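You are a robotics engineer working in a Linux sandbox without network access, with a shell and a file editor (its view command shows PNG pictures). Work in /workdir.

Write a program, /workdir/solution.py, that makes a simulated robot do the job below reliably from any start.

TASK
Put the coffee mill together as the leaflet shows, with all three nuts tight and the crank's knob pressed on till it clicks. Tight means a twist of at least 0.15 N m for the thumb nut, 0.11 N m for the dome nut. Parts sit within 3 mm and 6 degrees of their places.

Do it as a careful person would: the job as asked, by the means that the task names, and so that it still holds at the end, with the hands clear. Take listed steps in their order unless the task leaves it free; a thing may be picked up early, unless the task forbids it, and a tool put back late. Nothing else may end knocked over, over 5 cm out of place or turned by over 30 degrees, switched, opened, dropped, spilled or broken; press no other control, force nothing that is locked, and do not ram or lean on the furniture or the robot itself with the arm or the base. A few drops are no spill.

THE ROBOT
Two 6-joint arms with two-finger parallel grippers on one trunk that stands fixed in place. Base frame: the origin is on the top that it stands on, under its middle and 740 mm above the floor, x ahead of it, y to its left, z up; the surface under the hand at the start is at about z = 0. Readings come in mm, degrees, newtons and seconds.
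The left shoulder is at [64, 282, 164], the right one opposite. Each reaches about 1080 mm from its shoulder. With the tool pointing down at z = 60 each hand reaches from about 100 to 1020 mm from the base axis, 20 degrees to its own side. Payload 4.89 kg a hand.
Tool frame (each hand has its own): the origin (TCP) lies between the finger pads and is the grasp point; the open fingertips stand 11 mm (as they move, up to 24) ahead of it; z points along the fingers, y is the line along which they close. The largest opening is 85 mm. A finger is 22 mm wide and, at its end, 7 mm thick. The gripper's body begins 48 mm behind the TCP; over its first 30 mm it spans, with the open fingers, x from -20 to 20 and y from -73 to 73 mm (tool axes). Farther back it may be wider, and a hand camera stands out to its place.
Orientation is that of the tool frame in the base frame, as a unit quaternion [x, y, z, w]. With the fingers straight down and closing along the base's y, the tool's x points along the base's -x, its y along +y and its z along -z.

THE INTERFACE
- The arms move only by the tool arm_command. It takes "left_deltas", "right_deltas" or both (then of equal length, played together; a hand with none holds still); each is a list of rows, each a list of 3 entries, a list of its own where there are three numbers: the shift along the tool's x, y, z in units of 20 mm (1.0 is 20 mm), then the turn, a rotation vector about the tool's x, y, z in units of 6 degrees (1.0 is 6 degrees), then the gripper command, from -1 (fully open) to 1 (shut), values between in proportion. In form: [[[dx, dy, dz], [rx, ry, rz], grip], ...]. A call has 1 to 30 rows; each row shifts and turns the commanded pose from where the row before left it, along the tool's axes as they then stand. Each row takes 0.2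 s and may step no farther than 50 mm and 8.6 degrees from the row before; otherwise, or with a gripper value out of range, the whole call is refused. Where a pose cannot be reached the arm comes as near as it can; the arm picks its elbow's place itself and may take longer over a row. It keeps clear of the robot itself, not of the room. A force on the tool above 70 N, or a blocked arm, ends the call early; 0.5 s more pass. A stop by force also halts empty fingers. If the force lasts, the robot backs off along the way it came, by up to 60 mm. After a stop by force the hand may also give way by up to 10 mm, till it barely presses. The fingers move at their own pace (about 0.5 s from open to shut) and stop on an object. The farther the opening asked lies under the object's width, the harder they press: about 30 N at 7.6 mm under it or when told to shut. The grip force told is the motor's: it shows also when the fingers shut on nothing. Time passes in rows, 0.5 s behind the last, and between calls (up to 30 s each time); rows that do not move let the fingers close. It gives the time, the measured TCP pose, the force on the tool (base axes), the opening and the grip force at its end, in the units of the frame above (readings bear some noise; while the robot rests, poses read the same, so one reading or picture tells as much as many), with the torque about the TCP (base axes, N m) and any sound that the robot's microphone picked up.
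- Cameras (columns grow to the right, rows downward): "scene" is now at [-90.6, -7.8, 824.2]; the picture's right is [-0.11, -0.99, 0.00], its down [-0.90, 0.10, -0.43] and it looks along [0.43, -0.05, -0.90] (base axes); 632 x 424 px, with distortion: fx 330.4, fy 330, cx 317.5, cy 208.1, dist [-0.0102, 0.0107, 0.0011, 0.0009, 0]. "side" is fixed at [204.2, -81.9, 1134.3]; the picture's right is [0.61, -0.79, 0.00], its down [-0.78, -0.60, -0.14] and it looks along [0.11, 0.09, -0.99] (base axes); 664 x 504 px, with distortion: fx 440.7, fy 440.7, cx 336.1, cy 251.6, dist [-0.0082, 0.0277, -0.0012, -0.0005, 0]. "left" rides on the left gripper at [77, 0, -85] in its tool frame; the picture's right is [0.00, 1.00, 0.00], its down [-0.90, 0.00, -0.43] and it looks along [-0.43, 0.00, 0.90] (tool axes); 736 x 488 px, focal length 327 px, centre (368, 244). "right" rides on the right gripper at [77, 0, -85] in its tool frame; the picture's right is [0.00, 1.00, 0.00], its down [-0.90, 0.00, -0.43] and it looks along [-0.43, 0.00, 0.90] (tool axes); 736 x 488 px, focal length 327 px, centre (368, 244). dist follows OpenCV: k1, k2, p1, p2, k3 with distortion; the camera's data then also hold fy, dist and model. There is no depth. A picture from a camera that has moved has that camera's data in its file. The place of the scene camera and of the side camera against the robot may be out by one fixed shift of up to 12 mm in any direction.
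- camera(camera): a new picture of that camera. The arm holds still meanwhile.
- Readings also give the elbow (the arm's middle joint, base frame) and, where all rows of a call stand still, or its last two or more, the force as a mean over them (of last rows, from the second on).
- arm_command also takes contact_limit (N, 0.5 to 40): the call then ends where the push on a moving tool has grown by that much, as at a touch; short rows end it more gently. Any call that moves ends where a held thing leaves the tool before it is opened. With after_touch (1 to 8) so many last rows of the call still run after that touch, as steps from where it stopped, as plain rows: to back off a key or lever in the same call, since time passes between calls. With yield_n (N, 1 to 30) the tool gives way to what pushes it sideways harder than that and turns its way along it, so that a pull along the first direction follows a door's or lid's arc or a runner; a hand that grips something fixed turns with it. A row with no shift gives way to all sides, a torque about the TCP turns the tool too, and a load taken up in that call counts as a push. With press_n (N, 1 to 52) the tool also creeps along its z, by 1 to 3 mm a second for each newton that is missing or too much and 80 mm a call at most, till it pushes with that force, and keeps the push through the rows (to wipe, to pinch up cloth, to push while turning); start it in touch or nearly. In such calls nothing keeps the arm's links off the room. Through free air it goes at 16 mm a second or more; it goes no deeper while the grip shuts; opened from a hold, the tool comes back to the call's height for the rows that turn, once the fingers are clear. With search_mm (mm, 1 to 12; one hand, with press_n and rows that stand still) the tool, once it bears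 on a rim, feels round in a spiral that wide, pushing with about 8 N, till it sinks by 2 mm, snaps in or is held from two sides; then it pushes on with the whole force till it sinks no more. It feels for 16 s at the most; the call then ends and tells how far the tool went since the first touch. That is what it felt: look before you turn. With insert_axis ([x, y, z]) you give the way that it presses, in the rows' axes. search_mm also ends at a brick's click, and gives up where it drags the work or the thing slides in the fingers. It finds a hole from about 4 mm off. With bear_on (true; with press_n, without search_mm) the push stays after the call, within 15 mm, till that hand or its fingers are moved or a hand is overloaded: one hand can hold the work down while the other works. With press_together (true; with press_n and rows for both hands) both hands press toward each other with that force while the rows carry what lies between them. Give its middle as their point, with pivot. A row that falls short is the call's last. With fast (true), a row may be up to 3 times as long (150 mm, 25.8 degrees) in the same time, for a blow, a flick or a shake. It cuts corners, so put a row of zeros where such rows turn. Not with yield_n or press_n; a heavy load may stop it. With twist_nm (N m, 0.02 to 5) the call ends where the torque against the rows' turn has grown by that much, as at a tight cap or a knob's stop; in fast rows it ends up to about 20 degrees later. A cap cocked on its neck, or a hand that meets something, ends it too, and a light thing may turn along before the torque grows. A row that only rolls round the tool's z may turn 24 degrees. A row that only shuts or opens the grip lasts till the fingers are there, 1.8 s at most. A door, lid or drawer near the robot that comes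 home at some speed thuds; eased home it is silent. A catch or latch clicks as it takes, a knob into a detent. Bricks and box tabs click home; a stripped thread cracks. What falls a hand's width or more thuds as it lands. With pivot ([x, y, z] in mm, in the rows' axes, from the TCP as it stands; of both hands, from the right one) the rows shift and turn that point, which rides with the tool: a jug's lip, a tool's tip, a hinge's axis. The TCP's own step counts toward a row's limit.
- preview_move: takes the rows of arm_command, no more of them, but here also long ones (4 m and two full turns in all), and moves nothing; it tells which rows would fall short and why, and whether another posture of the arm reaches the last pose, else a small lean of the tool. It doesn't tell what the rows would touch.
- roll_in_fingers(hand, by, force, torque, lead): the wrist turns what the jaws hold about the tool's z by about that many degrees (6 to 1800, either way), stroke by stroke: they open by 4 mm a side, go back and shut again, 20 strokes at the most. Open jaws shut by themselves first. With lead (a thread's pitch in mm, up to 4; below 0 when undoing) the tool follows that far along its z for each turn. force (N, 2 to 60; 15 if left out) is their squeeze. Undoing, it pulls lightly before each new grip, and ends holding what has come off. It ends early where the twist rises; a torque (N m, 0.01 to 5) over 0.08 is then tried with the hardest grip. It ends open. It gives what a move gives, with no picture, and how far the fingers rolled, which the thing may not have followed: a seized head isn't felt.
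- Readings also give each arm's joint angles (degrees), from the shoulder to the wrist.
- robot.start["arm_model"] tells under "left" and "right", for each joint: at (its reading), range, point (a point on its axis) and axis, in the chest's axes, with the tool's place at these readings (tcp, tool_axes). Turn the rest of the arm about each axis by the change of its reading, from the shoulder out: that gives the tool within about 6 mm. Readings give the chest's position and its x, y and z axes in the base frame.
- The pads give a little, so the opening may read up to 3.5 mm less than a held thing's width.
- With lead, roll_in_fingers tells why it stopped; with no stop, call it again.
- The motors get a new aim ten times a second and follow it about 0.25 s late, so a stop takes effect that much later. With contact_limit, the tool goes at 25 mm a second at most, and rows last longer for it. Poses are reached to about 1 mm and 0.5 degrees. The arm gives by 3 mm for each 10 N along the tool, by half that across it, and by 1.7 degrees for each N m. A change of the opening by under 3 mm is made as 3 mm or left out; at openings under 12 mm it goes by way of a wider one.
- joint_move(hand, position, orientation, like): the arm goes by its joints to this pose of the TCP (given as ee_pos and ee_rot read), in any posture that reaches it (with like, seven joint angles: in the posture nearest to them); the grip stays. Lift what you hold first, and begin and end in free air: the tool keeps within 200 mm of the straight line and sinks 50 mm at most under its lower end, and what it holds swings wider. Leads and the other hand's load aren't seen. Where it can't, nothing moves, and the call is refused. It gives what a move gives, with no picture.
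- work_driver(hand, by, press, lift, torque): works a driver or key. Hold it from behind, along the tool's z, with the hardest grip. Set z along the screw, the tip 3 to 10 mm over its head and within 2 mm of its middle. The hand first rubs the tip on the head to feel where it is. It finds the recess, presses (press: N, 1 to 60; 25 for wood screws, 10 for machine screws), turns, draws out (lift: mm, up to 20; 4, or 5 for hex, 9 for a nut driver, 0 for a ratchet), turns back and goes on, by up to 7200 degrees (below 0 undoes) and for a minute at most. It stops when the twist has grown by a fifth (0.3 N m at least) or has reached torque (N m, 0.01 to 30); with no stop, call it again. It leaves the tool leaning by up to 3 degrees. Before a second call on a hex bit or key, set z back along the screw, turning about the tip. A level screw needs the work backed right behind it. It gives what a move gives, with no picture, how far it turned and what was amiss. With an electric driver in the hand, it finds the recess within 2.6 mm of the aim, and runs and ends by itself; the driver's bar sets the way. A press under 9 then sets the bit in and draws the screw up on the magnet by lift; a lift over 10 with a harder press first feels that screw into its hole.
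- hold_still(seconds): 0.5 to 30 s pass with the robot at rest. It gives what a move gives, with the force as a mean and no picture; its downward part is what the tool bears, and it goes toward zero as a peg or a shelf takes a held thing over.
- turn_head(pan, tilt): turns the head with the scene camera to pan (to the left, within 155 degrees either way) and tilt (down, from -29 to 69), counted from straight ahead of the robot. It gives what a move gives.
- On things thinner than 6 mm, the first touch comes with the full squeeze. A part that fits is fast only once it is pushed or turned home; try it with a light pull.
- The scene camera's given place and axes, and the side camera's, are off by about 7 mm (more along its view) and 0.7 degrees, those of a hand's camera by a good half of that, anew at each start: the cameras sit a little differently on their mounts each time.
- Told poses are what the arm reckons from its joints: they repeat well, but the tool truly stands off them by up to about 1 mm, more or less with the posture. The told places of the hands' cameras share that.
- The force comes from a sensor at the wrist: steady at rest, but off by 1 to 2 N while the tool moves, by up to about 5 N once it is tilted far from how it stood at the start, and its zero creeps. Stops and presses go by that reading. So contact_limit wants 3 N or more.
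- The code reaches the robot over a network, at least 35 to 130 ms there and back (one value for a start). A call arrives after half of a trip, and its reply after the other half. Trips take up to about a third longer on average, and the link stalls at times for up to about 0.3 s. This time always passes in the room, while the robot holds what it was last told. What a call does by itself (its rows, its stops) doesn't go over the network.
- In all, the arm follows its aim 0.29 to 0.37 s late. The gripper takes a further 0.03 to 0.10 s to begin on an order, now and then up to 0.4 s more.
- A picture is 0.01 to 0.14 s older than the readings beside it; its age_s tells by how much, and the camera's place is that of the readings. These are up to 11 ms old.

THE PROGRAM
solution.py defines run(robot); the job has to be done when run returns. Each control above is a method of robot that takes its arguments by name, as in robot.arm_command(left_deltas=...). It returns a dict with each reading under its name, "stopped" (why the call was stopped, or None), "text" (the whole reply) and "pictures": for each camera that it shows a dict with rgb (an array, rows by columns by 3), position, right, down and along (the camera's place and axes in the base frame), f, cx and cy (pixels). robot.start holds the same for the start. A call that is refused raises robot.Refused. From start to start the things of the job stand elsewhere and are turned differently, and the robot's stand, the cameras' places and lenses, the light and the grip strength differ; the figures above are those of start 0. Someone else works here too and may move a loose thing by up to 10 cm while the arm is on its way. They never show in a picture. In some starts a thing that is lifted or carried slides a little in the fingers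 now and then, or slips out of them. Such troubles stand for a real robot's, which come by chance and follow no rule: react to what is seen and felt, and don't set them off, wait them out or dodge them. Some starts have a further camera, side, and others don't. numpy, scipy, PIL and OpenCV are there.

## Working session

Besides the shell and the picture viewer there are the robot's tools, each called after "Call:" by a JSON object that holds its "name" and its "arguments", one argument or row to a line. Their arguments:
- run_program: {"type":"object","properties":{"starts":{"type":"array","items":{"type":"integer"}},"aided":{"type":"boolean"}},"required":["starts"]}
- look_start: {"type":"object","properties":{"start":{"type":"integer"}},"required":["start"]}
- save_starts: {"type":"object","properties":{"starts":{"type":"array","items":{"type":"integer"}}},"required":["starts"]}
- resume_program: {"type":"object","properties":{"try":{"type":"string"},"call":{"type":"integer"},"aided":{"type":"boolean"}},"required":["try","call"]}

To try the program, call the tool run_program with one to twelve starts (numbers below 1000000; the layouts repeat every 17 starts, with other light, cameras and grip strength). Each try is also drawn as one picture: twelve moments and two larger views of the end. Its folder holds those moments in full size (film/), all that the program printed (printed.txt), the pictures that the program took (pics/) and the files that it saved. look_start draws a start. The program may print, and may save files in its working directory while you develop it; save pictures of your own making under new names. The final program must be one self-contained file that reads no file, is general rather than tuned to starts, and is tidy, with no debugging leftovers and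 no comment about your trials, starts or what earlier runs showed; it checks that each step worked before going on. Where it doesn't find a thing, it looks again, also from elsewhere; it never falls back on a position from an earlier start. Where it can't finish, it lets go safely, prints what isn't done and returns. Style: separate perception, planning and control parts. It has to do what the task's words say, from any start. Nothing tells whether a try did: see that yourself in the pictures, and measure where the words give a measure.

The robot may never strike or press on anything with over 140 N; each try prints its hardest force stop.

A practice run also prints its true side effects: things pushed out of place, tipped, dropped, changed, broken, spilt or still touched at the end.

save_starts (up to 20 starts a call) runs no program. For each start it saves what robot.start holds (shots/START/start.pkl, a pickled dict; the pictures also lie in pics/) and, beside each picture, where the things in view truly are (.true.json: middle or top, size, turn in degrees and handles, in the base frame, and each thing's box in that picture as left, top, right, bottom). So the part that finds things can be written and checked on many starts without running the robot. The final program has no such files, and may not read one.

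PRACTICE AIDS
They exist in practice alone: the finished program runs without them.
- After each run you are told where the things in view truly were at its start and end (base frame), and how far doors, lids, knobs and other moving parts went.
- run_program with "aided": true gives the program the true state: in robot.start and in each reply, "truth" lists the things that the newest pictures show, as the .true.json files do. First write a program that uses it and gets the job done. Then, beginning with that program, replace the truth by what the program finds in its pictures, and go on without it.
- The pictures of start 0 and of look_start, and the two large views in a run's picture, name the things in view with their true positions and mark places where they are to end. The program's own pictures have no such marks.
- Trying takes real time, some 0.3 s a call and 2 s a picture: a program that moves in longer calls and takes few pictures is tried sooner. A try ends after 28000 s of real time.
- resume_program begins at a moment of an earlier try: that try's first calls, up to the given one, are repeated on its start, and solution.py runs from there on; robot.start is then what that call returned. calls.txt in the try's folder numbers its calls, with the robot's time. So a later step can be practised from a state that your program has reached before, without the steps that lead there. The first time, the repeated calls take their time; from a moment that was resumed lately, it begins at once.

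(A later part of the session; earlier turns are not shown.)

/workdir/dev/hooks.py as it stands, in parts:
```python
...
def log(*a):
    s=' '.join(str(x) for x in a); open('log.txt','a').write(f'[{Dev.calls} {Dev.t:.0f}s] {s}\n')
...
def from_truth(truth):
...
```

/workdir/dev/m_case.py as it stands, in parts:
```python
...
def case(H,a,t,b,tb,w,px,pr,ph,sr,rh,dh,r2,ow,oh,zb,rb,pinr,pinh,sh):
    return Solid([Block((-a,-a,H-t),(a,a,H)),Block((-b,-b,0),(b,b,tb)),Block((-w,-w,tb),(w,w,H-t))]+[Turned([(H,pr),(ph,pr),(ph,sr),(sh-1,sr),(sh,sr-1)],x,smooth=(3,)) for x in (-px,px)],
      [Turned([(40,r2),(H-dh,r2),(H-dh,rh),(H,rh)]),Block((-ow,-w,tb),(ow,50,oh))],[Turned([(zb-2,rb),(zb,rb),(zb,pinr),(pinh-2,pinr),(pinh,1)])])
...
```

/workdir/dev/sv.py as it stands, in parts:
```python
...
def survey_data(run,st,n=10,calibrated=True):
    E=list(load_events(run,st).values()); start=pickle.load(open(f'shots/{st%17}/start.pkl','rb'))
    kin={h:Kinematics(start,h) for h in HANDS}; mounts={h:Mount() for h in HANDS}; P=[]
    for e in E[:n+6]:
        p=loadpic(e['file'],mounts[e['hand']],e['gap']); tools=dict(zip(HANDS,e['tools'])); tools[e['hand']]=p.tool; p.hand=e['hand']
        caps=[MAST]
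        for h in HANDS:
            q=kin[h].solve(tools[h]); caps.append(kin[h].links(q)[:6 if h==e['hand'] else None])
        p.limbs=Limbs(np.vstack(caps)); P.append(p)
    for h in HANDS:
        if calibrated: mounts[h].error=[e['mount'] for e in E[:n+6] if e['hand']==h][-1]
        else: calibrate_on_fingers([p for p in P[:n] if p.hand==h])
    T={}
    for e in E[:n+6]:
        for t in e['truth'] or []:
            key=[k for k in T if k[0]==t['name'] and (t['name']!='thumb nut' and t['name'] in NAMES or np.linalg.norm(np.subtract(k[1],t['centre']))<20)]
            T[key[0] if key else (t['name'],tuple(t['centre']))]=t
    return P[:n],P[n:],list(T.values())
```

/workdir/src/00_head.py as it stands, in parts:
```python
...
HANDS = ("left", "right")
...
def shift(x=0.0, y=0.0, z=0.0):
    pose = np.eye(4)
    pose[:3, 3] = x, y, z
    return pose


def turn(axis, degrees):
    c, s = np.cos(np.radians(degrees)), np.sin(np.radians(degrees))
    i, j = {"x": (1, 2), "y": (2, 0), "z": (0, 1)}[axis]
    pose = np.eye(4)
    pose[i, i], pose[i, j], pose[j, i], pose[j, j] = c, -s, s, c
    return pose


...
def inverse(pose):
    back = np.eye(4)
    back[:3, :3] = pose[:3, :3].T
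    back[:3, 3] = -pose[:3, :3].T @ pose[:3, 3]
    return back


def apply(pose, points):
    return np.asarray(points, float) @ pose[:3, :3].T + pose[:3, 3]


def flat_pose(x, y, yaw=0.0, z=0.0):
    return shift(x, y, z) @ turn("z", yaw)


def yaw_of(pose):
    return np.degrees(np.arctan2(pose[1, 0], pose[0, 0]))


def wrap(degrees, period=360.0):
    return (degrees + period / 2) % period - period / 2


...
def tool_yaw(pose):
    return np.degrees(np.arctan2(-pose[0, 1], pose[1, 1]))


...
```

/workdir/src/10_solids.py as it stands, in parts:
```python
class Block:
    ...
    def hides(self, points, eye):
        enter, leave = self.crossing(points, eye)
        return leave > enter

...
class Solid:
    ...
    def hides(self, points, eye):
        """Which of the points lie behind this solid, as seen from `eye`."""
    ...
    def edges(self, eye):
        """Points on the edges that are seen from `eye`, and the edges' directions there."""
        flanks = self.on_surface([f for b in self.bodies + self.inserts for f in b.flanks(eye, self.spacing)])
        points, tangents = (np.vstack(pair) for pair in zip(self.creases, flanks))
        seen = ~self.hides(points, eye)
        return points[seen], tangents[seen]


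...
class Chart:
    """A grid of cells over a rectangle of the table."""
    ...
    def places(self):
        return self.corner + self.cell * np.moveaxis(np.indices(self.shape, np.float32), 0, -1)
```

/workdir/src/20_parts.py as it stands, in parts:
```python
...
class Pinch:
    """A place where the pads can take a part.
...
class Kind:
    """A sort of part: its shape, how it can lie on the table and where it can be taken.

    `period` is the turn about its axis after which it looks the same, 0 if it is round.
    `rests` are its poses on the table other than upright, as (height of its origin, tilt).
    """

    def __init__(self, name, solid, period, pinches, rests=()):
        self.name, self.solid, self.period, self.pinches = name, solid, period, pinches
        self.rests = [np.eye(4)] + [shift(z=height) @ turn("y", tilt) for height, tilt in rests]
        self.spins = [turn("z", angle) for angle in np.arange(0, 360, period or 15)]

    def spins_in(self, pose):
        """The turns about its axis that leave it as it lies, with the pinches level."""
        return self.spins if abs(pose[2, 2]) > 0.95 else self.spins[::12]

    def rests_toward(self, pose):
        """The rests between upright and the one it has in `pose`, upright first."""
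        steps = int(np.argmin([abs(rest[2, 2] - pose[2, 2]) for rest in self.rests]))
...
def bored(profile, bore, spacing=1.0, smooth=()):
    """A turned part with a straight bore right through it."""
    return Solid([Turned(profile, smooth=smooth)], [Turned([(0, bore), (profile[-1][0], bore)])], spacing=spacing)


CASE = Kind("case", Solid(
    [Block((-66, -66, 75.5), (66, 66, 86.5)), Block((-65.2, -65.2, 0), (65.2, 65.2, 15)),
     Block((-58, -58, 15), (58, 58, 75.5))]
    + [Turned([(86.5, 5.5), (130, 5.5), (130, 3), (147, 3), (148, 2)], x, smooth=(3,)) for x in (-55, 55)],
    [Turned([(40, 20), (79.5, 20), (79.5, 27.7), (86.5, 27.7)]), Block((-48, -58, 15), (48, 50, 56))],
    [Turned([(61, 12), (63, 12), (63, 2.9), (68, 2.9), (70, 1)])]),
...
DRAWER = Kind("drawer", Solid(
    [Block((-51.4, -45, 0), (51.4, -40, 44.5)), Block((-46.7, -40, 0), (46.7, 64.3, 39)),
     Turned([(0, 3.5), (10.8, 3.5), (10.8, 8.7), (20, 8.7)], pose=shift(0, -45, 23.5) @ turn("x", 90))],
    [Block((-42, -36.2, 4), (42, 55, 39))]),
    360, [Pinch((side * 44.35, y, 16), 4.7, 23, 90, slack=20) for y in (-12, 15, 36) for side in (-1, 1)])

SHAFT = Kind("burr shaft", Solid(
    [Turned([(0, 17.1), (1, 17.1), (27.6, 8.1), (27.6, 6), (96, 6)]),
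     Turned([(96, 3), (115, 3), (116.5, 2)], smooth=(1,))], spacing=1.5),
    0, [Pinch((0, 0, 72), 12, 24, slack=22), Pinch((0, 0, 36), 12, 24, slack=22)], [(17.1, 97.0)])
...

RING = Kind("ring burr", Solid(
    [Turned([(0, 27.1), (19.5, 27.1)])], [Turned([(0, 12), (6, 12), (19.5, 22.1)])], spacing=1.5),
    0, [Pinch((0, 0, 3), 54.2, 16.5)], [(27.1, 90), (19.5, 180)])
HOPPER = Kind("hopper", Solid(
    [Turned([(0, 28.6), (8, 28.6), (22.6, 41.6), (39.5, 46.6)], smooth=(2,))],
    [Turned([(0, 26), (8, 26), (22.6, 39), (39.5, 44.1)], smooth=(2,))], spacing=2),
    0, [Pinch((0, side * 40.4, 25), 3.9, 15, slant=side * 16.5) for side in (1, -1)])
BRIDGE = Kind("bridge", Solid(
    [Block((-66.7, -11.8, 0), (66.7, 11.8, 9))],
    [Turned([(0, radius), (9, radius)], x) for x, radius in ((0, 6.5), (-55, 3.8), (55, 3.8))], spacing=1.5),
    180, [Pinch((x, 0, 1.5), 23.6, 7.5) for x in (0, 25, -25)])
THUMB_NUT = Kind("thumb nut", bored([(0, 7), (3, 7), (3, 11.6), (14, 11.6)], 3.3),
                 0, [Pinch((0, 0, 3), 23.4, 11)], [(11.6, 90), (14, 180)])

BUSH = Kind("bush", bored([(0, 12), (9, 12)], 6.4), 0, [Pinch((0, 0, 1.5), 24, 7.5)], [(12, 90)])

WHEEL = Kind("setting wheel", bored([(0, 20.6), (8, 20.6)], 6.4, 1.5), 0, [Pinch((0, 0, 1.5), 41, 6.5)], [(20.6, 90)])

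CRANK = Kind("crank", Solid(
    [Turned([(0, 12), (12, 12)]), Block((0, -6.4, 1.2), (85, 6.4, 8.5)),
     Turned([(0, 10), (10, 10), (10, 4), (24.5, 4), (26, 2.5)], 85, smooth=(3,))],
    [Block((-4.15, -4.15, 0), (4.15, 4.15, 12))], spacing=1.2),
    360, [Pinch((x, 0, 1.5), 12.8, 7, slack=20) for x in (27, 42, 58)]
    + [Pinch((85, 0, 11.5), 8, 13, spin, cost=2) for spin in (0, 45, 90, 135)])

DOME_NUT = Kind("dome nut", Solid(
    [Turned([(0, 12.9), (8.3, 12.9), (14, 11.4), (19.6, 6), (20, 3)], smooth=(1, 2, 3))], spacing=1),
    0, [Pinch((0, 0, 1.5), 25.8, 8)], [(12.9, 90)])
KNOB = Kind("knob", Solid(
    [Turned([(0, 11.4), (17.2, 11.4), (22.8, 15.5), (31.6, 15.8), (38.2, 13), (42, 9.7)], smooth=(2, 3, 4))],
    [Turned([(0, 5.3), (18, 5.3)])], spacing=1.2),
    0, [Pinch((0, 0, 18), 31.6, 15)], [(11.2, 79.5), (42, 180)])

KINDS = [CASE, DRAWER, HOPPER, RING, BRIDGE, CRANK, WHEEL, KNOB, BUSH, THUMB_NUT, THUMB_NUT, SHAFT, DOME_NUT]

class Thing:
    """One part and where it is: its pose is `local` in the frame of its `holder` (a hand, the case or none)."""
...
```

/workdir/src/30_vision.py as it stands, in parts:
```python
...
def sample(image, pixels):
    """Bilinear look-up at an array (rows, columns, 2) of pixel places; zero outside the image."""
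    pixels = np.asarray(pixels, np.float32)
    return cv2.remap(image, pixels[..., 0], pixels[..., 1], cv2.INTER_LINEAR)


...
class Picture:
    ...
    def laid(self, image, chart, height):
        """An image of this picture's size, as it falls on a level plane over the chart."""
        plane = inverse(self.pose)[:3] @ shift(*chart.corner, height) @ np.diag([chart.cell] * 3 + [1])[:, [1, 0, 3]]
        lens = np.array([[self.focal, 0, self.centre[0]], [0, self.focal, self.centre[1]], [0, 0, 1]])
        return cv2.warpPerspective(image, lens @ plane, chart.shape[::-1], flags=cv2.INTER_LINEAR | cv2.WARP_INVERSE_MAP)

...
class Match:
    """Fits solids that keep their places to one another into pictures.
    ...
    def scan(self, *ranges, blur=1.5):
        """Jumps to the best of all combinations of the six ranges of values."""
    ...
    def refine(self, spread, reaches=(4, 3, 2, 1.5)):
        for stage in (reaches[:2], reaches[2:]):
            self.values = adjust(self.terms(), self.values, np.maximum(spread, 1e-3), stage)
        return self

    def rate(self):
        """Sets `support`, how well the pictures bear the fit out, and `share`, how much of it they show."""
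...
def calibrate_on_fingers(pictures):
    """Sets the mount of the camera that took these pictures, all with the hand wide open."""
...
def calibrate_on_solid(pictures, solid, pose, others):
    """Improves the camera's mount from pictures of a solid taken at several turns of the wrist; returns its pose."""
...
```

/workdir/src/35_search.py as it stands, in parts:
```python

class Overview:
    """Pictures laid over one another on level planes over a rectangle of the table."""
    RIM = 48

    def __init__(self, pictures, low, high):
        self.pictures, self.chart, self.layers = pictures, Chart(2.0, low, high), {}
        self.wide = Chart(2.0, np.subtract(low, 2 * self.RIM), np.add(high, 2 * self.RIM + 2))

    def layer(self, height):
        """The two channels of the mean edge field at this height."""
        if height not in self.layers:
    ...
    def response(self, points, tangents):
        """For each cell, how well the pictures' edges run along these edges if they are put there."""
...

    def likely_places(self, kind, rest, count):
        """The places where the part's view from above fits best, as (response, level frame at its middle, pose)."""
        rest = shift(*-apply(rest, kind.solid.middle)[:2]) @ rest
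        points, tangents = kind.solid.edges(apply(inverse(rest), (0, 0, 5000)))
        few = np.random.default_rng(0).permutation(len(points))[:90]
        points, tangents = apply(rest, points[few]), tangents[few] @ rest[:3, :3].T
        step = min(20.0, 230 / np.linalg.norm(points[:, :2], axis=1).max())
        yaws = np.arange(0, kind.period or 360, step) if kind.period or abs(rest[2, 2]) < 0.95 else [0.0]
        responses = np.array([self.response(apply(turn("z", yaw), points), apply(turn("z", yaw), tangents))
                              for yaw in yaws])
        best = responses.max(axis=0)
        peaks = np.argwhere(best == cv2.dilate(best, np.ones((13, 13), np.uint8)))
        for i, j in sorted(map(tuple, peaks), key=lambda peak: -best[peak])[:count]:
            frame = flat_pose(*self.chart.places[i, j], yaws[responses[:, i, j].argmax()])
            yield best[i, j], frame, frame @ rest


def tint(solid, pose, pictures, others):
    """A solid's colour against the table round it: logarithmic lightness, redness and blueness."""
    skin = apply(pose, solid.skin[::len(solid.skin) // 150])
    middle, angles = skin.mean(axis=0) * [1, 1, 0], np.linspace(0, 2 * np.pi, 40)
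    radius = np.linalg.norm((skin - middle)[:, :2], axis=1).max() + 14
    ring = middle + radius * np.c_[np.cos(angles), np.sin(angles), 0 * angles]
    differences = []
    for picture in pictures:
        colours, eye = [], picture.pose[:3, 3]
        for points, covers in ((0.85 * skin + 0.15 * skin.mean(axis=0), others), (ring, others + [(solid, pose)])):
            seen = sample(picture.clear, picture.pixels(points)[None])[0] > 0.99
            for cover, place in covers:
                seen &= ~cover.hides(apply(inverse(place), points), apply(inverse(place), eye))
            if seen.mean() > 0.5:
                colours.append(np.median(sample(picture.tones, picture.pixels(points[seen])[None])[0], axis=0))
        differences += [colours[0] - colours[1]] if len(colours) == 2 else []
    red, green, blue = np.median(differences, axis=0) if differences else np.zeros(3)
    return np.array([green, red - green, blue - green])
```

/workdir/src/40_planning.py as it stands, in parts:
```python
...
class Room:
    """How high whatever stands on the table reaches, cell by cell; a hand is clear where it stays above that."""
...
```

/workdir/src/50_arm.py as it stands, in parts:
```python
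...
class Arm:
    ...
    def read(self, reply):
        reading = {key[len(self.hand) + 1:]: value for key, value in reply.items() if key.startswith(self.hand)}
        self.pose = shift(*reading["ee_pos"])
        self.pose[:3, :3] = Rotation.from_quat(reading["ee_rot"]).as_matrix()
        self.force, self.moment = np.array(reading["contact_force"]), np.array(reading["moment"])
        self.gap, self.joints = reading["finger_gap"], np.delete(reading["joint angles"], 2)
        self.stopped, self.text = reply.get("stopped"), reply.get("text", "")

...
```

View /workdir/v/a.png

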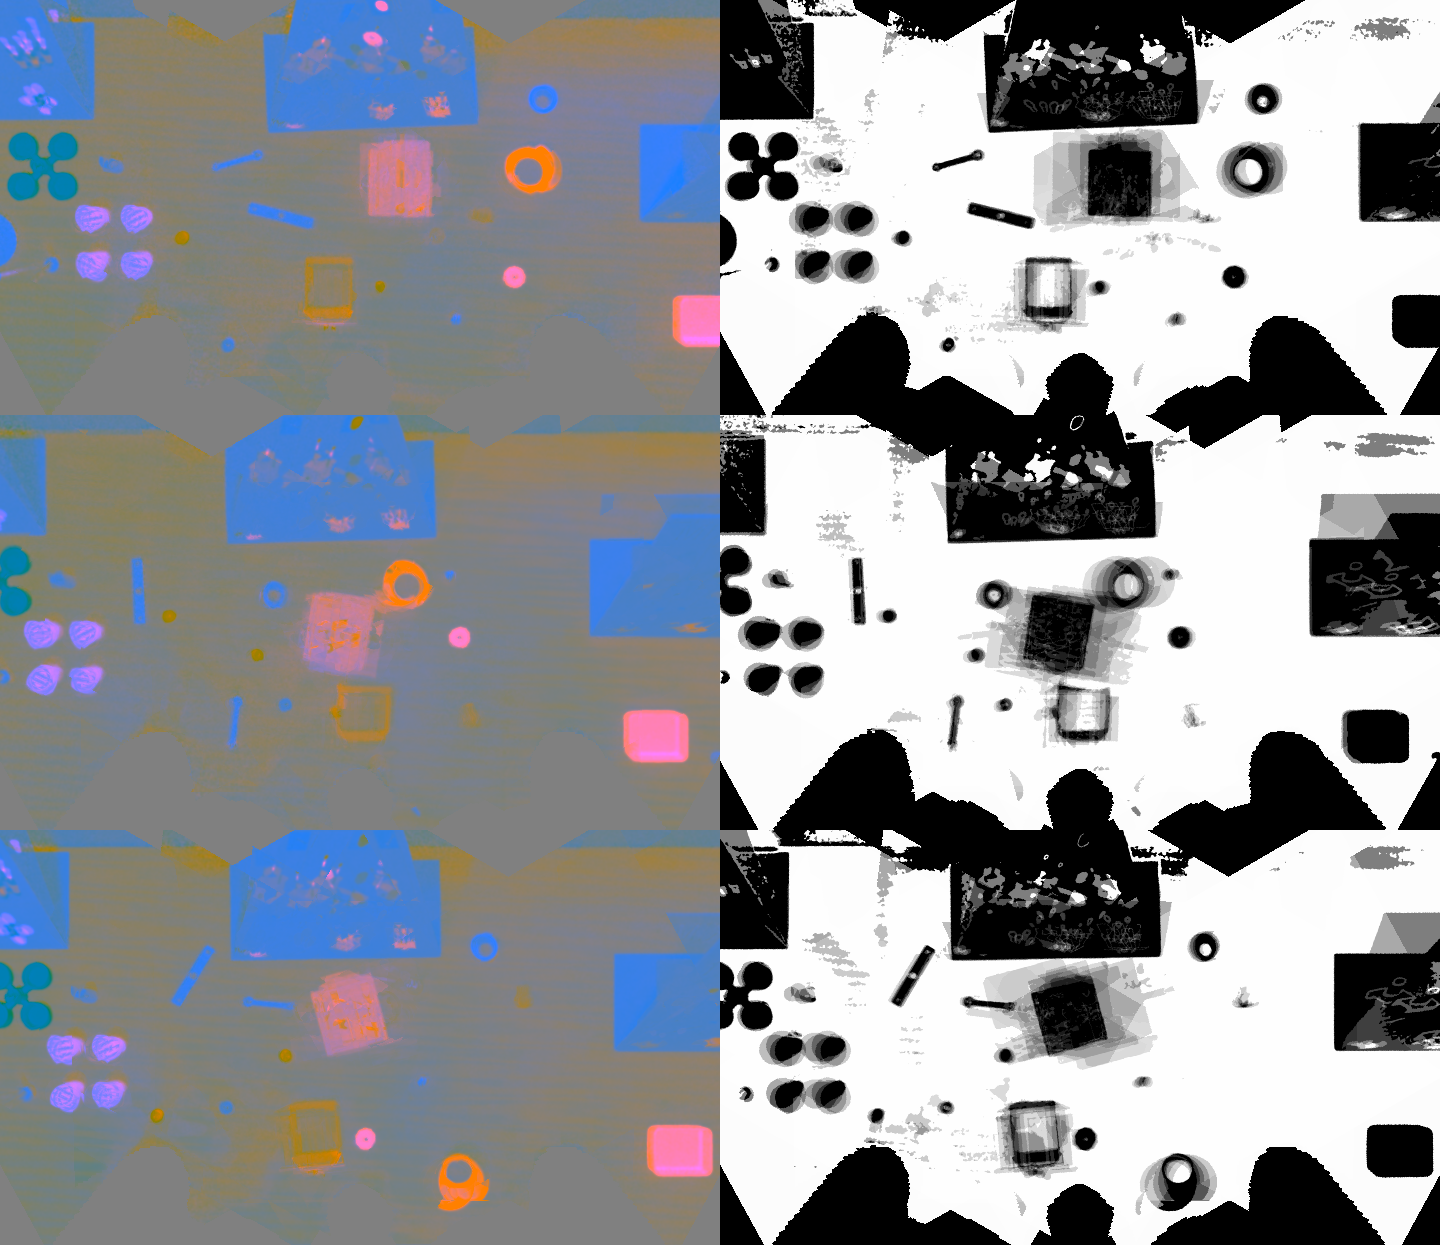

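```bash
cd /workdir && cat > /tmp/t4.py <<'EOF'
exec(open('dev/sv.py').read())
def errors(P,things,h):
    E=[]
    for t in things:
        if t.kind in (RING,WHEEL,BUSH,THUMB_NUT,HOPPER,BRIDGE):
            for p in P:
                if p.hand==h:
                    span=np.arange(-7,7.1,1.); m=Match([(t.kind.solid,t.pose)],t.pose,[p],[(things[0].kind.solid,things[0].pose)]).scan(span,span,0,0,0,0).refine((2,2,.01,0,0,0)).rate()
                    if m.support>.6 and m.share>.9: E.append(np.linalg.norm((m.pose-t.pose)[:2,3]))
    return '%.1f/%.1f'%(np.mean(E),np.percentile(E,90))
for st in map(int,sys.argv[1:]):
    P,C,T=survey_data('014',st); things=sorted(from_truth(T),key=lambda t:t.kind is not CASE); case=things[0]; oth=[(t.kind.solid,t.pose) for t in things[1:]]
    for h in HANDS:
        mine=[p for p in P if p.hand==h]; near=[p for p in C if p.hand==h]; m=mine[0].mount; a=m.error.copy(); ea=errors(P,things,h)
        calibrate_on_fingers(mine+near); f=m.error.copy(); ef=errors(P,things,h)
        pose=Match([(CASE.solid,case.pose)],case.pose,near,oth).scan(np.arange(-8,8.1,1),np.arange(-8,8.1,1),0,0,0,np.linspace(-3,3,5)).refine((2,2,.3,0,0,2)).pose
        pose=calibrate_on_solid(near,CASE.solid,pose,oth); pose=calibrate_on_solid(near+mine,CASE.solid,pose,oth)
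        print(st,h[0],'old',a.round(2),ea,'fing',ef,'new',m.error.round(2),errors(P,things,h),(pose-case.pose)[:3,3].round(1),flush=True)
EOF
export OMP_NUM_THREADS=1; (python3 /tmp/t4.py 17 18 19 20 21 22 > /tmp/o1.txt 2>&1 & python3 /tmp/t4.py 23 24 25 26 27 28; wait; cat /tmp/o1.txt) | sed 's/  */ /g' | tail -24
```

```text
23 l old [ 0.8 0.08 6.57 -0.44 0.27 0.32] 0.6/1.0 fing 2.2/2.8 new [ 0.74 0.03 6.51 -0.47 0.29 0.29] 0.5/1.0 [ 0.5 -0.2 -0.6]
23 r old [-1.56 0.72 -2.16 -0.5 0.1 -0.14] 1.0/1.5 fing 2.3/3.2 new [-1.85 0.78 -2.13 -0.48 0.18 -0.25] 0.8/1.4 [-0.1 0. -0.1]
24 l old [-3.06 -1.59 -1.58 0.28 0.29 -0.15] 1.0/1.4 fing 1.2/1.9 new [-3.12 -1.63 -1.63 0.24 0.28 -0.24] 1.3/1.5 [-0.2 -0.6 -0.1]
24 r old [ 4.33 4.37 1.91 -0.1 0.1 -0.23] 1.9/2.8 fing 2.4/3.3 new [ 3.91 4.37 1.87 -0.09 0.25 -0.35] 0.9/1.4 [ 0. -0.1 -0.6]
25 l old [ 1.71 -3.35 4.12 0.51 0.38 0.47] 1.8/3.0 fing 1.7/2.5 new [ 2.01 -3.33 4.08 0.5 0.28 0.56] 1.5/2.4 [ 0.7 -1.5 -0.4]
25 r old [ 2.44 1.44 -0.22 0.36 0.08 0.31] 1.2/1.8 fing 1.0/1.6 new [ 2.5 1.35 -0.24 0.29 0.05 0.33] 1.0/1.6 [-0.3 -1.1 -0. ]
26 l old [-2.69 -1.62 -3.4 -0.26 -0.28 0.13] 1.1/1.8 fing 2.6/3.2 new [-2.75 -1.67 -3.44 -0.29 -0.29 0.01] 0.9/1.4 [ 0.1 0.3 -0.8]
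26 r old [ 1.31 3.72 -1.11 0.28 -0.48 0.42] 1.1/1.8 fing 1.8/2.3 new [ 1.01 3.61 -1.12 0.22 -0.38 0.33] 0.7/1.2 [ 0.2 -0.3 -0.4]
27 l old [ 2.79 0.83 12.5 0. -0.09 0.05] 1.6/2.6 fing 2.1/3.5 new [ 2.84 0.73 12.47 -0.07 -0.11 0.05] 1.5/2.2 [-0.2 -0.8 -0.7]
27 r old [0.12 0.54 1.69 0.22 0.09 0.04] 1.0/1.5 fing 1.0/1.7 new [0.17 0.45 1.79 0.16 0.09 0.1 ] 1.0/1.5 [-0.4 -0.5 -0.1]
28 l old [-0.7 -4.21 10.16 0.17 0. -0.23] 1.6/3.4 fing 1.4/3.0 new [-0.82 -4.13 10.1 0.21 0.05 -0.28] 1.5/2.7 [ 0.4 -0.3 -0.9]
28 r old [ 1.04 -0.26 -3.21 0.03 -0.27 0.08] 1.3/1.9 fing 1.3/2.0 new [ 1.01 -0.3 -3.23 0. -0.24 0.12] 1.1/1.5 [-0.1 -0.7 -0.2]
17 l old [-0.09 -2.03 4.87 -0.11 0.05 0.11] 1.2/1.9 fing 1.0/1.5 new [-0.26 -2.06 4.86 -0.13 0.13 0.09] 0.9/1.5 [ 0.3 -0.6 -0.4]
17 r old [ 0.8 -0.92 3.92 -0.25 -0.54 -0.31] 1.8/3.5 fing 3.6/5.2 new [ 0.68 -1.11 3.92 -0.37 -0.55 -0.44] 1.6/3.4 [-0.1 -0.8 -0.5]
18 l old [-1.74 3.79 4.02 -0.52 -1.01 -0.01] 2.5/3.7 fing 3.8/5.8 new [-2.09 3.93 4.01 -0.41 -0.82 -0. ] 1.5/2.3 [ 0.3 -1.3 -1.1]
18 r old [ 1.64 -1.44 0.36 0.18 -0.32 0.27] 1.1/1.6 fing 1.5/2.3 new [ 1.59 -1.48 0.33 0.15 -0.3 0.28] 0.9/1.3 [-0.1 -0.6 0. ]
19 l old [ 4.83 1.18 4.56 -0.81 0.18 -0.17] 1.6/2.4 fing 3.9/4.8 new [ 5.11 1.16 4.54 -0.83 0.1 -0.02] 1.5/2.7 [-0.2 -0.5 -0.3]
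19 r old [-0.36 2.51 0.99 0.44 -0.04 0.08] 1.6/2.6 fing 1.3/2.1 new [-0.78 2.43 0.96 0.39 0.12 0.02] 1.0/1.7 [-1.6 -0.5 -0.7]
20 l old [ 0.23 -2.09 -3.57 -0.16 0.36 0.03] 4.4/6.0 fing 5.1/7.1 new [ 0.46 -2.39 -3.37 -0.28 0.39 0.32] 4.0/6.1 [-0.6 -2.9 -0.6]
20 r old [-0.32 1.02 9.58 -0. 0.25 -0.13] 1.5/2.2 fing 2.2/3.3 new [-0.16 0.78 9.64 -0.18 0.16 -0.15] 0.8/1.7 [-0.5 -0.4 -0.8]
21 l old [ 0.83 -1.73 -3.54 0.11 0.27 0.04] 1.6/2.5 fing 1.9/3.1 new [ 0.74 -1.76 -3.56 0.1 0.29 0.01] 1.7/2.6 [ 0.5 -0.2 -1.2]
21 r old [ 1.14 0.08 -4.74 0.03 0.26 -0.15] 1.1/1.7 fing 1.4/2.3 new [ 0.85 0.1 -4.75 0.04 0.35 -0.26] 1.2/1.8 [-0.6 -0.4 0.1]
22 l old [-3.86 -2.04 5.17 0.08 -0.32 -0.18] 1.4/2.3 fing 1.8/2.9 new [-3.75 -2.01 5.15 0.09 -0.36 -0.14] 1.3/2.5 [ 0.6 -0.3 -1.4]
22 r old [ 2.48 1.83 4.54 0.24 0.45 -0.23] 1.2/2.0 fing 1.9/2.9 new [ 2.7 1.87 4.48 0.23 0.36 -0.16] 1.0/1.6 [ 0.3 0.3 -0.6]
```

```bash
cd /workdir && cat > /tmp/t5.py <<'EOF'
exec(open('dev/sv.py').read())
for st in (20,):
    P,C,T=survey_data('014',st); things=sorted(from_truth(T),key=lambda t:t.kind is not CASE); print(P[0].focal,P[0].centre,P[5].focal)
    for k,p in enumerate(P+C):
        E=[]
        for t in things:
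            if t.kind in (CASE,RING,WHEEL,BUSH,THUMB_NUT,HOPPER,BRIDGE):
                span=np.arange(-7,7.1,1.); m=Match([(t.kind.solid,t.pose)],t.pose,[p],[(things[0].kind.solid,things[0].pose)]*(t.kind is not CASE)).scan(span,span,0,0,0,0).refine((2,2,.01,0,0,0)).rate()
                if m.support>.6 and m.share>.8: E.append('%s(%.1f %.1f)'%(t.kind.name[:3],*(m.pose-t.pose)[:2,3]))
        print(k,p.hand[0],p.pose[:3,3].round(),*E)
EOF
python3 /tmp/t5.py; cat runs/014_start20/pics/003_left.json 2>/dev/null || ls runs/014_start20/pics | head -20
```

```text
327.2 [367.5 243.5] 327.2
0 l [410. 441. 443.] rin(3.2 -3.3) bri(3.6 -1.4) bus(3.1 -1.2) thu(3.3 -1.4) thu(3.4 -1.1)
1 l [428. 357. 442.] cas(1.0 -2.7) bri(-0.3 -3.8) bus(1.3 -3.3) thu(-0.1 -2.8) thu(1.0 -3.8)
2 l [388. 178. 442.] cas(-0.2 -3.0) rin(-0.8 -4.1) bri(-1.1 -5.5) bus(0.1 -4.0) set(0.3 -5.1) thu(-0.8 -4.2) thu(-1.1 -3.9)
3 l [343. -80. 442.] cas(-0.6 -3.9) rin(-3.1 -5.6) hop(-1.0 -2.1) bus(-1.1 -5.1) set(-0.0 -3.1) thu(-2.9 -8.4) thu(-1.6 -5.8)
4 l [332. 296. 442.] rin(-0.7 -5.0) hop(-0.8 -4.2) bri(0.4 -6.0) bus(0.2 -3.4) thu(-0.0 -4.1) thu(-0.3 -3.8)
5 r [ 408. -444.  430.] hop(1.2 0.3) set(1.3 -0.2)
6 r [ 432. -356.  430.] set(-0.5 0.6)
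7 r [ 392. -177.  430.] cas(-1.0 -0.4) hop(-0.8 0.1) bus(-1.9 -0.0) set(-1.2 -0.5) thu(-1.2 -1.6)
8 r [347.  80. 430.] cas(-1.1 0.4) rin(-1.6 -0.2) bri(-0.8 -0.9) bus(-1.5 0.3) set(-1.3 2.3) thu(-1.3 0.4) thu(-1.3 -0.5)
9 r [ 329. -296.  430.] hop(0.4 -1.5) set(0.3 -2.4)
10 l [367. 121. 296.] cas(-0.5 -2.1) bus(0.3 -3.2) set(-0.2 -3.3)
11 l [280.  92. 296.] cas(-1.0 -1.8) rin(-1.7 -3.2) hop(-0.2 -1.0) set(-0.4 -2.3)
12 l [278.  -1. 296.] cas(-0.4 -2.3) hop(-0.3 -1.5) bus(-0.4 -3.4) thu(-1.7 -8.5) thu(-1.0 -5.3)
13 r [374. -23. 287.] cas(-0.2 -0.7) rin(-0.8 -1.7) bus(0.2 -1.1) thu(-0.5 -4.2) thu(0.4 -2.7)
14 r [294.  -8. 286.] cas(-0.3 -0.8) hop(-0.4 0.6) bus(-0.5 -0.9) thu(-0.7 -2.3)
15 r [280.  73. 286.] cas(-1.0 -0.2) rin(-0.6 -0.5) set(-0.3 1.6) thu(-0.4 -0.6)
000_left.json
000_left.png
000_right.json
000_right.png
000_scene.json
000_scene.png
000_side.json
000_side.png
005_left.json
005_left.png
008_left.json
008_left.png
010_left.json
010_left.png
013_left.json
013_left.png
016_left.json
016_left.png
021_right.json
021_right.png
```

```bash
cd /workdir && python3 - <<'EOF'
def sub(f,a,b):
    s=open(f).read(); assert s.count(a)==1,(f,a,s.count(a)); open(f,'w').write(s.replace(a,b))
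s=open('src/35_search.py').read()
a=s.index('    def likely_places'); b=s.index('def tint(')
s=s[:a]+'''    def likely_places(self, kind, rest):
        """Where the part's view from above fits, best first, as a level frame at its middle and its pose."""
        rest = shift(*-apply(rest, kind.solid.middle)[:2]) @ rest
        points, tangents = kind.solid.edges(apply(inverse(rest), (0, 0, 5000)))
        few = np.random.default_rng(0).permutation(len(points))[:90]
        points, tangents = apply(rest, points[few]), tangents[few] @ rest[:3, :3].T
        step = min(20.0, 230 / np.linalg.norm(points[:, :2], axis=1).max())
        yaws = np.arange(0, kind.period or 360, step) if kind.period or abs(rest[2, 2]) < 0.95 else np.zeros(1)
        peaks = []
        for sector in np.array_split(yaws, min(len(yaws), 6)):
            responses = np.array([self.response(apply(turn("z", yaw), points), apply(turn("z", yaw), tangents))
                                  for yaw in sector])
            best = responses.max(axis=0)
            tops = (best == cv2.dilate(best, np.ones((11, 11), np.uint8))) & (best > 0.1)
            peaks += zip(-best[tops], *self.chart.places[tops].T, sector[responses[:, tops].argmax(axis=0)])
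        return ((flat_pose(*peak[1:]), flat_pose(*peak[1:]) @ rest) for peak in sorted(peaks))

    def find(self, kind, known, rests):
        """The pose of a part of this kind that lies clear of the `known` things; None if none is seen."""
        others = [(thing.kind.solid, thing.pose) for thing in known]
        taken = np.zeros(self.chart.shape, np.uint8)
        for solid, pose in others:
            cells = np.transpose(self.chart.cells(apply(pose, solid.skin[::7]))[::-1])
            cv2.fillConvexPoly(taken, cv2.convexHull(cells.astype(np.int32)), 1)
        span, best = np.arange(-3, 3.1, 1.0), (0.36, None)
        for rest in rests:
            turns = bool(kind.period) or abs(rest[2, 2]) < 0.95
            clear = (place for place in self.likely_places(kind, rest)
                     if taken[self.chart.cells(apply(place[1], kind.solid.skin[::50]))].mean() < 0.15)
            alike = (place for place in itertools.islice(clear, 60)
                     if miscolour(kind, place[1], self.pictures, others) < 0.25)
            for frame, pose in itertools.islice(alike, 6):
                match = Match([(kind.solid, pose)], frame, self.pictures, others)
                match.scan(span, span, 0, 0, 0, 2 * span[::2] if turns else 0).refine((2, 2, 0.1, 0, 0, 2 * turns))
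                score = match.rate().support - miscolour(kind, match.pose, self.pictures, others)
                if DEBUG: print('      ',kind.name,round(rest[2,2]),frame[:2,3].round(),round(yaw_of(frame)),'%.2f %.2f'%(match.support,score))
                if score > best[0] and match.share > 0.5:
                    best = (score, match.pose)
        if DEBUG is not None: self.score=best[0]
        return best[1]


'''+s[b:]
a=s.index('def tint(')
s=s[:a]+'''def miscolour(kind, pose, pictures, others):
    """How little the colour at this pose, taken against the table round it, is that of the kind: 0 to about 1."""
    skin = apply(pose, kind.solid.skin[::len(kind.solid.skin) // 100])
    middle, angles = skin.mean(axis=0), np.linspace(0, 2 * np.pi, 40)
    radius = np.linalg.norm((skin - middle)[:, :2], axis=1).max() + 14
    ring = middle * [1, 1, 0] + radius * np.c_[np.cos(angles), np.sin(angles), 0 * angles]
    points, body = np.vstack([0.85 * skin + 0.15 * middle, ring]), np.arange(len(skin) + len(ring)) < len(skin)
    differences = []
    for picture in pictures:
        pixels, eye = picture.pixels(points), picture.pose[:3, 3]
        seen = sample(picture.clear, pixels[None])[0] > 0.99
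        for solid, place in others + [(kind.solid, pose)] if seen.any() else ():
            hidden = solid.hides(apply(inverse(place), points), apply(inverse(place), eye))
            seen &= ~hidden | (body & (place is pose))
        if seen[body].mean() > 0.5 and seen[~body].mean() > 0.2:
            tones = sample(picture.tones, pixels[None])[0]
            differences.append(np.median(tones[seen & body], axis=0) - np.median(tones[seen & ~body], axis=0))
    if not differences:
        return 1.0
    red, green, blue = np.median(differences, axis=0)
    misses = np.abs(np.subtract((green, red - green, blue - green), kind.tint)) / (0.3, 0.08, 0.07)
    return 0.12 * np.linalg.norm(np.maximum(misses - 0.7, 0))


def bare_share(pictures, things, chart):
    """For each cell the share of its views that show the table's own colour, and how many views it has."""
    middle = Chart(8.0, (100, -450), (450, 450))
    chromas = [np.log(rgb[..., ::2] / rgb[..., 1:2]) for rgb in
               (cv2.GaussianBlur(picture.rgb.astype(np.float32), (0, 0), 1.2) + 3 for picture in pictures)]
    samples = [p.laid(chroma, middle, 0)[p.laid(p.clear, middle, 0) > 0.99] for p, chroma in zip(pictures, chromas)]
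    bare, counted, views = np.zeros((3, *chart.shape), np.float32)
    for picture, chroma in zip(pictures, chromas):
        table = np.median(np.vstack([part for p, part in zip(pictures, samples) if p.mount is picture.mount]), axis=0)
        uncovered = picture.clear.copy()
        for thing in things:
            pixels = np.clip(picture.pixels(apply(thing.pose, thing.kind.solid.skin[::7])), -3000, 3000)
            cv2.fillConvexPoly(uncovered, cv2.convexHull(pixels.astype(np.int32)), 0)
        valid = picture.laid(cv2.erode(uncovered, np.ones((11, 11), np.uint8)), chart, 0) > 0.99
        bare += valid * picture.laid(np.all(np.abs(chroma - table) < (0.11, 0.14), axis=2).astype(np.float32), chart, 0)
        counted += valid
        views += picture.laid(picture.clear, chart, 0) > 0.99
    return np.where(counted > 0, bare / np.maximum(counted, 1), 1.0), views


def obstacle_heights(pictures, things, chart):
    """How high, cell by cell, whatever is not one of the `things` may reach.

    Small things near the parts are taken to be low, all else to be tall, with a front that leans back as a leaflet's.
    """
    share, views = bare_share(pictures, things, chart)
    x, y = np.moveaxis(chart.places, -1, 0)

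    def square(size):
        return np.ones((int(size / chart.cell) | 1,) * 2, np.uint8)

    covered = cv2.morphologyEx(np.uint8((share < 0.4) | (views == 0) & (x > 250)), cv2.MORPH_OPEN, square(7))
    big = cv2.morphologyEx(cv2.morphologyEx(covered, cv2.MORPH_CLOSE, square(20)), cv2.MORPH_OPEN, square(90))
    front = ndimage.minimum_filter1d(np.where(big & (x > 250), x, np.inf).min(axis=0), len(square(60)))
    leaflets = (ndimage.maximum_filter1d(big & (x > 250), 1).cumsum(axis=0) > 0) * np.clip(4 + 2.7 * (x - front), 0, TALL)
    sides = [thing.pose[1, 3] for thing in things]
    small = np.where((y > min(sides) - 150) & (y < max(sides) + 150), 55, TALL)
    return np.where(leaflets > 0, leaflets, cv2.dilate(covered, square(9)) * (cv2.dilate(big & (x > 250), square(14)) == 0) * small).astype(np.float32)
'''
s=s.replace('\n\nclass Overview:','\n\nTALL = 280.0\nDEBUG = None\n\n\nclass Overview:',1)
open('src/35_search.py','w').write(s)
f='src/20_parts.py'
sub(f,'''    `rests` are its poses on the table other than upright, as (height of its origin, tilt).
    """

    def __init__(self, name, solid, period, pinches, rests=()):
        self.name, self.solid, self.period, self.pinches = name, solid, period, pinches
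''','''    `rests` are its poses on the table other than upright, as (height of its origin, tilt).
    `tint` is its colour against the table's: logarithms of the ratios of lightness, redness and blueness.
    """

    def __init__(self, name, tint, solid, period, pinches, rests=()):
        self.name, self.tint, self.solid, self.period, self.pinches = name, tint, solid, period, pinches
''')
for n,t in dict([('case',(-0.5,0.07,0.12)),('drawer',(-0.45,0.02,0.0)),('hopper',(-0.7,0.31,-0.11)),('ring burr',(-0.55,-0.11,0.19)),('bridge',(-0.7,-0.14,0.23)),('crank',(-0.64,-0.12,0.21)),('setting wheel',(-0.6,0.55,0.15)),('knob',(-0.15,0.04,-0.09)),('bush',(0.22,-0.13,0.18)),('thumb nut',(-0.1,0.0,-0.33)),('burr shaft',(-0.3,-0.04,0.05)),('dome nut',(-0.3,-0.03,0.1))]).items():
    sub(f,f'Kind("{n}", ',f'Kind("{n}", {t}, ')
sub(f,'''THUMB_NUT = Kind("thumb nut", (-0.1, 0.0, -0.33), bored([(0, 7), (3, 7), (3, 11.6), (14, 11.6)], 3.3),''','''THUMB_NUT = Kind("thumb nut", (-0.1, 0.0, -0.33), bored([(0, 7), (3, 7), (3, 11.6), (14, 11.6)], 3.3),''')
sub(f,'''6.4), 0, [Pinch((0, 0, 1.5), 24, 7.5)], [(12, 90)])''','''6.4),
            0, [Pinch((0, 0, 1.5), 24, 7.5)], [(12, 90)])''')
sub(f,'''6.4, 1.5), 0, [Pinch''','''6.4, 1.5),
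             0, [Pinch''')
sub(f,'KINDS = [CASE, DRAWER, HOPPER, RING, BRIDGE, CRANK, WHEEL, KNOB, BUSH, THUMB_NUT, THUMB_NUT, SHAFT, DOME_NUT]','KINDS = [CASE, DRAWER, HOPPER, RING, BRIDGE, CRANK, WHEEL, BUSH, THUMB_NUT, THUMB_NUT, SHAFT, KNOB, DOME_NUT]')
EOF
cat > /tmp/t2.py <<'EOF'
exec(open('dev/sv.py').read())
DEBUG=bool(os.environ.get('D')); rows=[]
for st in map(int,sys.argv[1:]):
    P,C,T=survey_data('014',st); things=from_truth(T); t0=time.time()
    O=Overview(P,(0,-570),(640,570)); known=[]; line=[]
    for kind in KINDS:
        pose=O.find(kind,known,kind.rests)
        if pose is None: line.append(kind.name+' MISSING'); continue
        t=Thing(kind,pose); known.append(t); mid=apply(pose,kind.solid.middle)
        near=min((q for q in things if q.kind is kind),key=lambda t:np.linalg.norm((apply(t.pose,t.kind.solid.middle)-mid)[:2]))
        d=np.linalg.norm((apply(near.pose,kind.solid.middle)-mid)[:2]); dy=wrap(tool_yaw(pose)-tool_yaw(near.pose),kind.period or 360) if kind.period or abs(pose[2,2])<.9 else 0
        bad=d>6 or abs(dy)>8 or abs(pose[2,2]-near.pose[2,2])>.3
        line.append(f'{kind.name[:2]}{O.score*100:.0f}'+(f' BAD({kind.name} {d:.0f} {dy:.0f} {pose[2,2]:.1f})' if bad else ''))
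    H=obstacle_heights(P,known,Room.CHART); pickle.dump(([(t.kind.name,t.pose) for t in known],H),open(f'/tmp/world_{st%17}.pkl','wb'))
    print(st,round(time.time()-t0),*line,flush=True)
EOF
export OMP_NUM_THREADS=1; (python3 /tmp/t2.py 17 18 19 20 21 22 > /tmp/o1.txt 2>&1 & python3 /tmp/t2.py 23 24 25 26 27 28; wait; cat /tmp/o1.txt) | tail -20
```

```text
23 42 ca76 BAD(case 1 180 1.0) dr72 ho85 ri87 br87 cr76 se75 bu82 th82 th77 bu66 kn49 do74
24 38 ca71 dr72 ho86 ri78 br85 cr74 se78 bu82 th78 th75 burr shaft MISSING kn50 do63
25 37 ca73 dr65 ho80 ri81 br79 cr66 se75 bu75 th80 th76 bu61 kn47 do60
26 37 ca73 BAD(case 0 -180 1.0) dr70 ho90 ri84 br87 cr76 se79 bu80 th82 th78 bu60 kn47 BAD(knob 12 0 -1.0) do67
27 36 ca72 dr68 ho87 ri85 br83 cr72 se81 bu79 th80 th79 bu65 kn42 do61
28 36 ca74 dr75 ho88 ri81 br85 cr67 se71 bu87 th78 th69 bu66 kn50 do73
17 43 ca72 dr69 ho88 ri71 br83 cr71 se82 bu78 th81 th79 bu56 knob MISSING do62
18 38 ca71 dr68 ho88 ri81 br78 cr64 se77 bu75 th75 th67 bu61 kn46 do69
19 37 ca71 dr58 BAD(drawer 8 1 1.0) ho88 ri86 br80 cr73 se77 bu75 th76 th73 bu60 kn48 do63
20 36 ca62 BAD(case 2 180 1.0) dr56 ho82 ri73 br63 cr58 se75 bu66 th63 th62 bu49 knob MISSING do52
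21 37 ca71 BAD(case 0 -179 1.0) dr71 ho90 ri86 br82 cr73 se83 bu84 th68 th67 bu58 BAD(burr shaft 878 0 1.0) knob MISSING do63
22 39 ca73 BAD(case 1 180 1.0) dr65 ho90 ri83 br83 cr75 se71 bu84 th74 th71 bu61 kn48 do73
```

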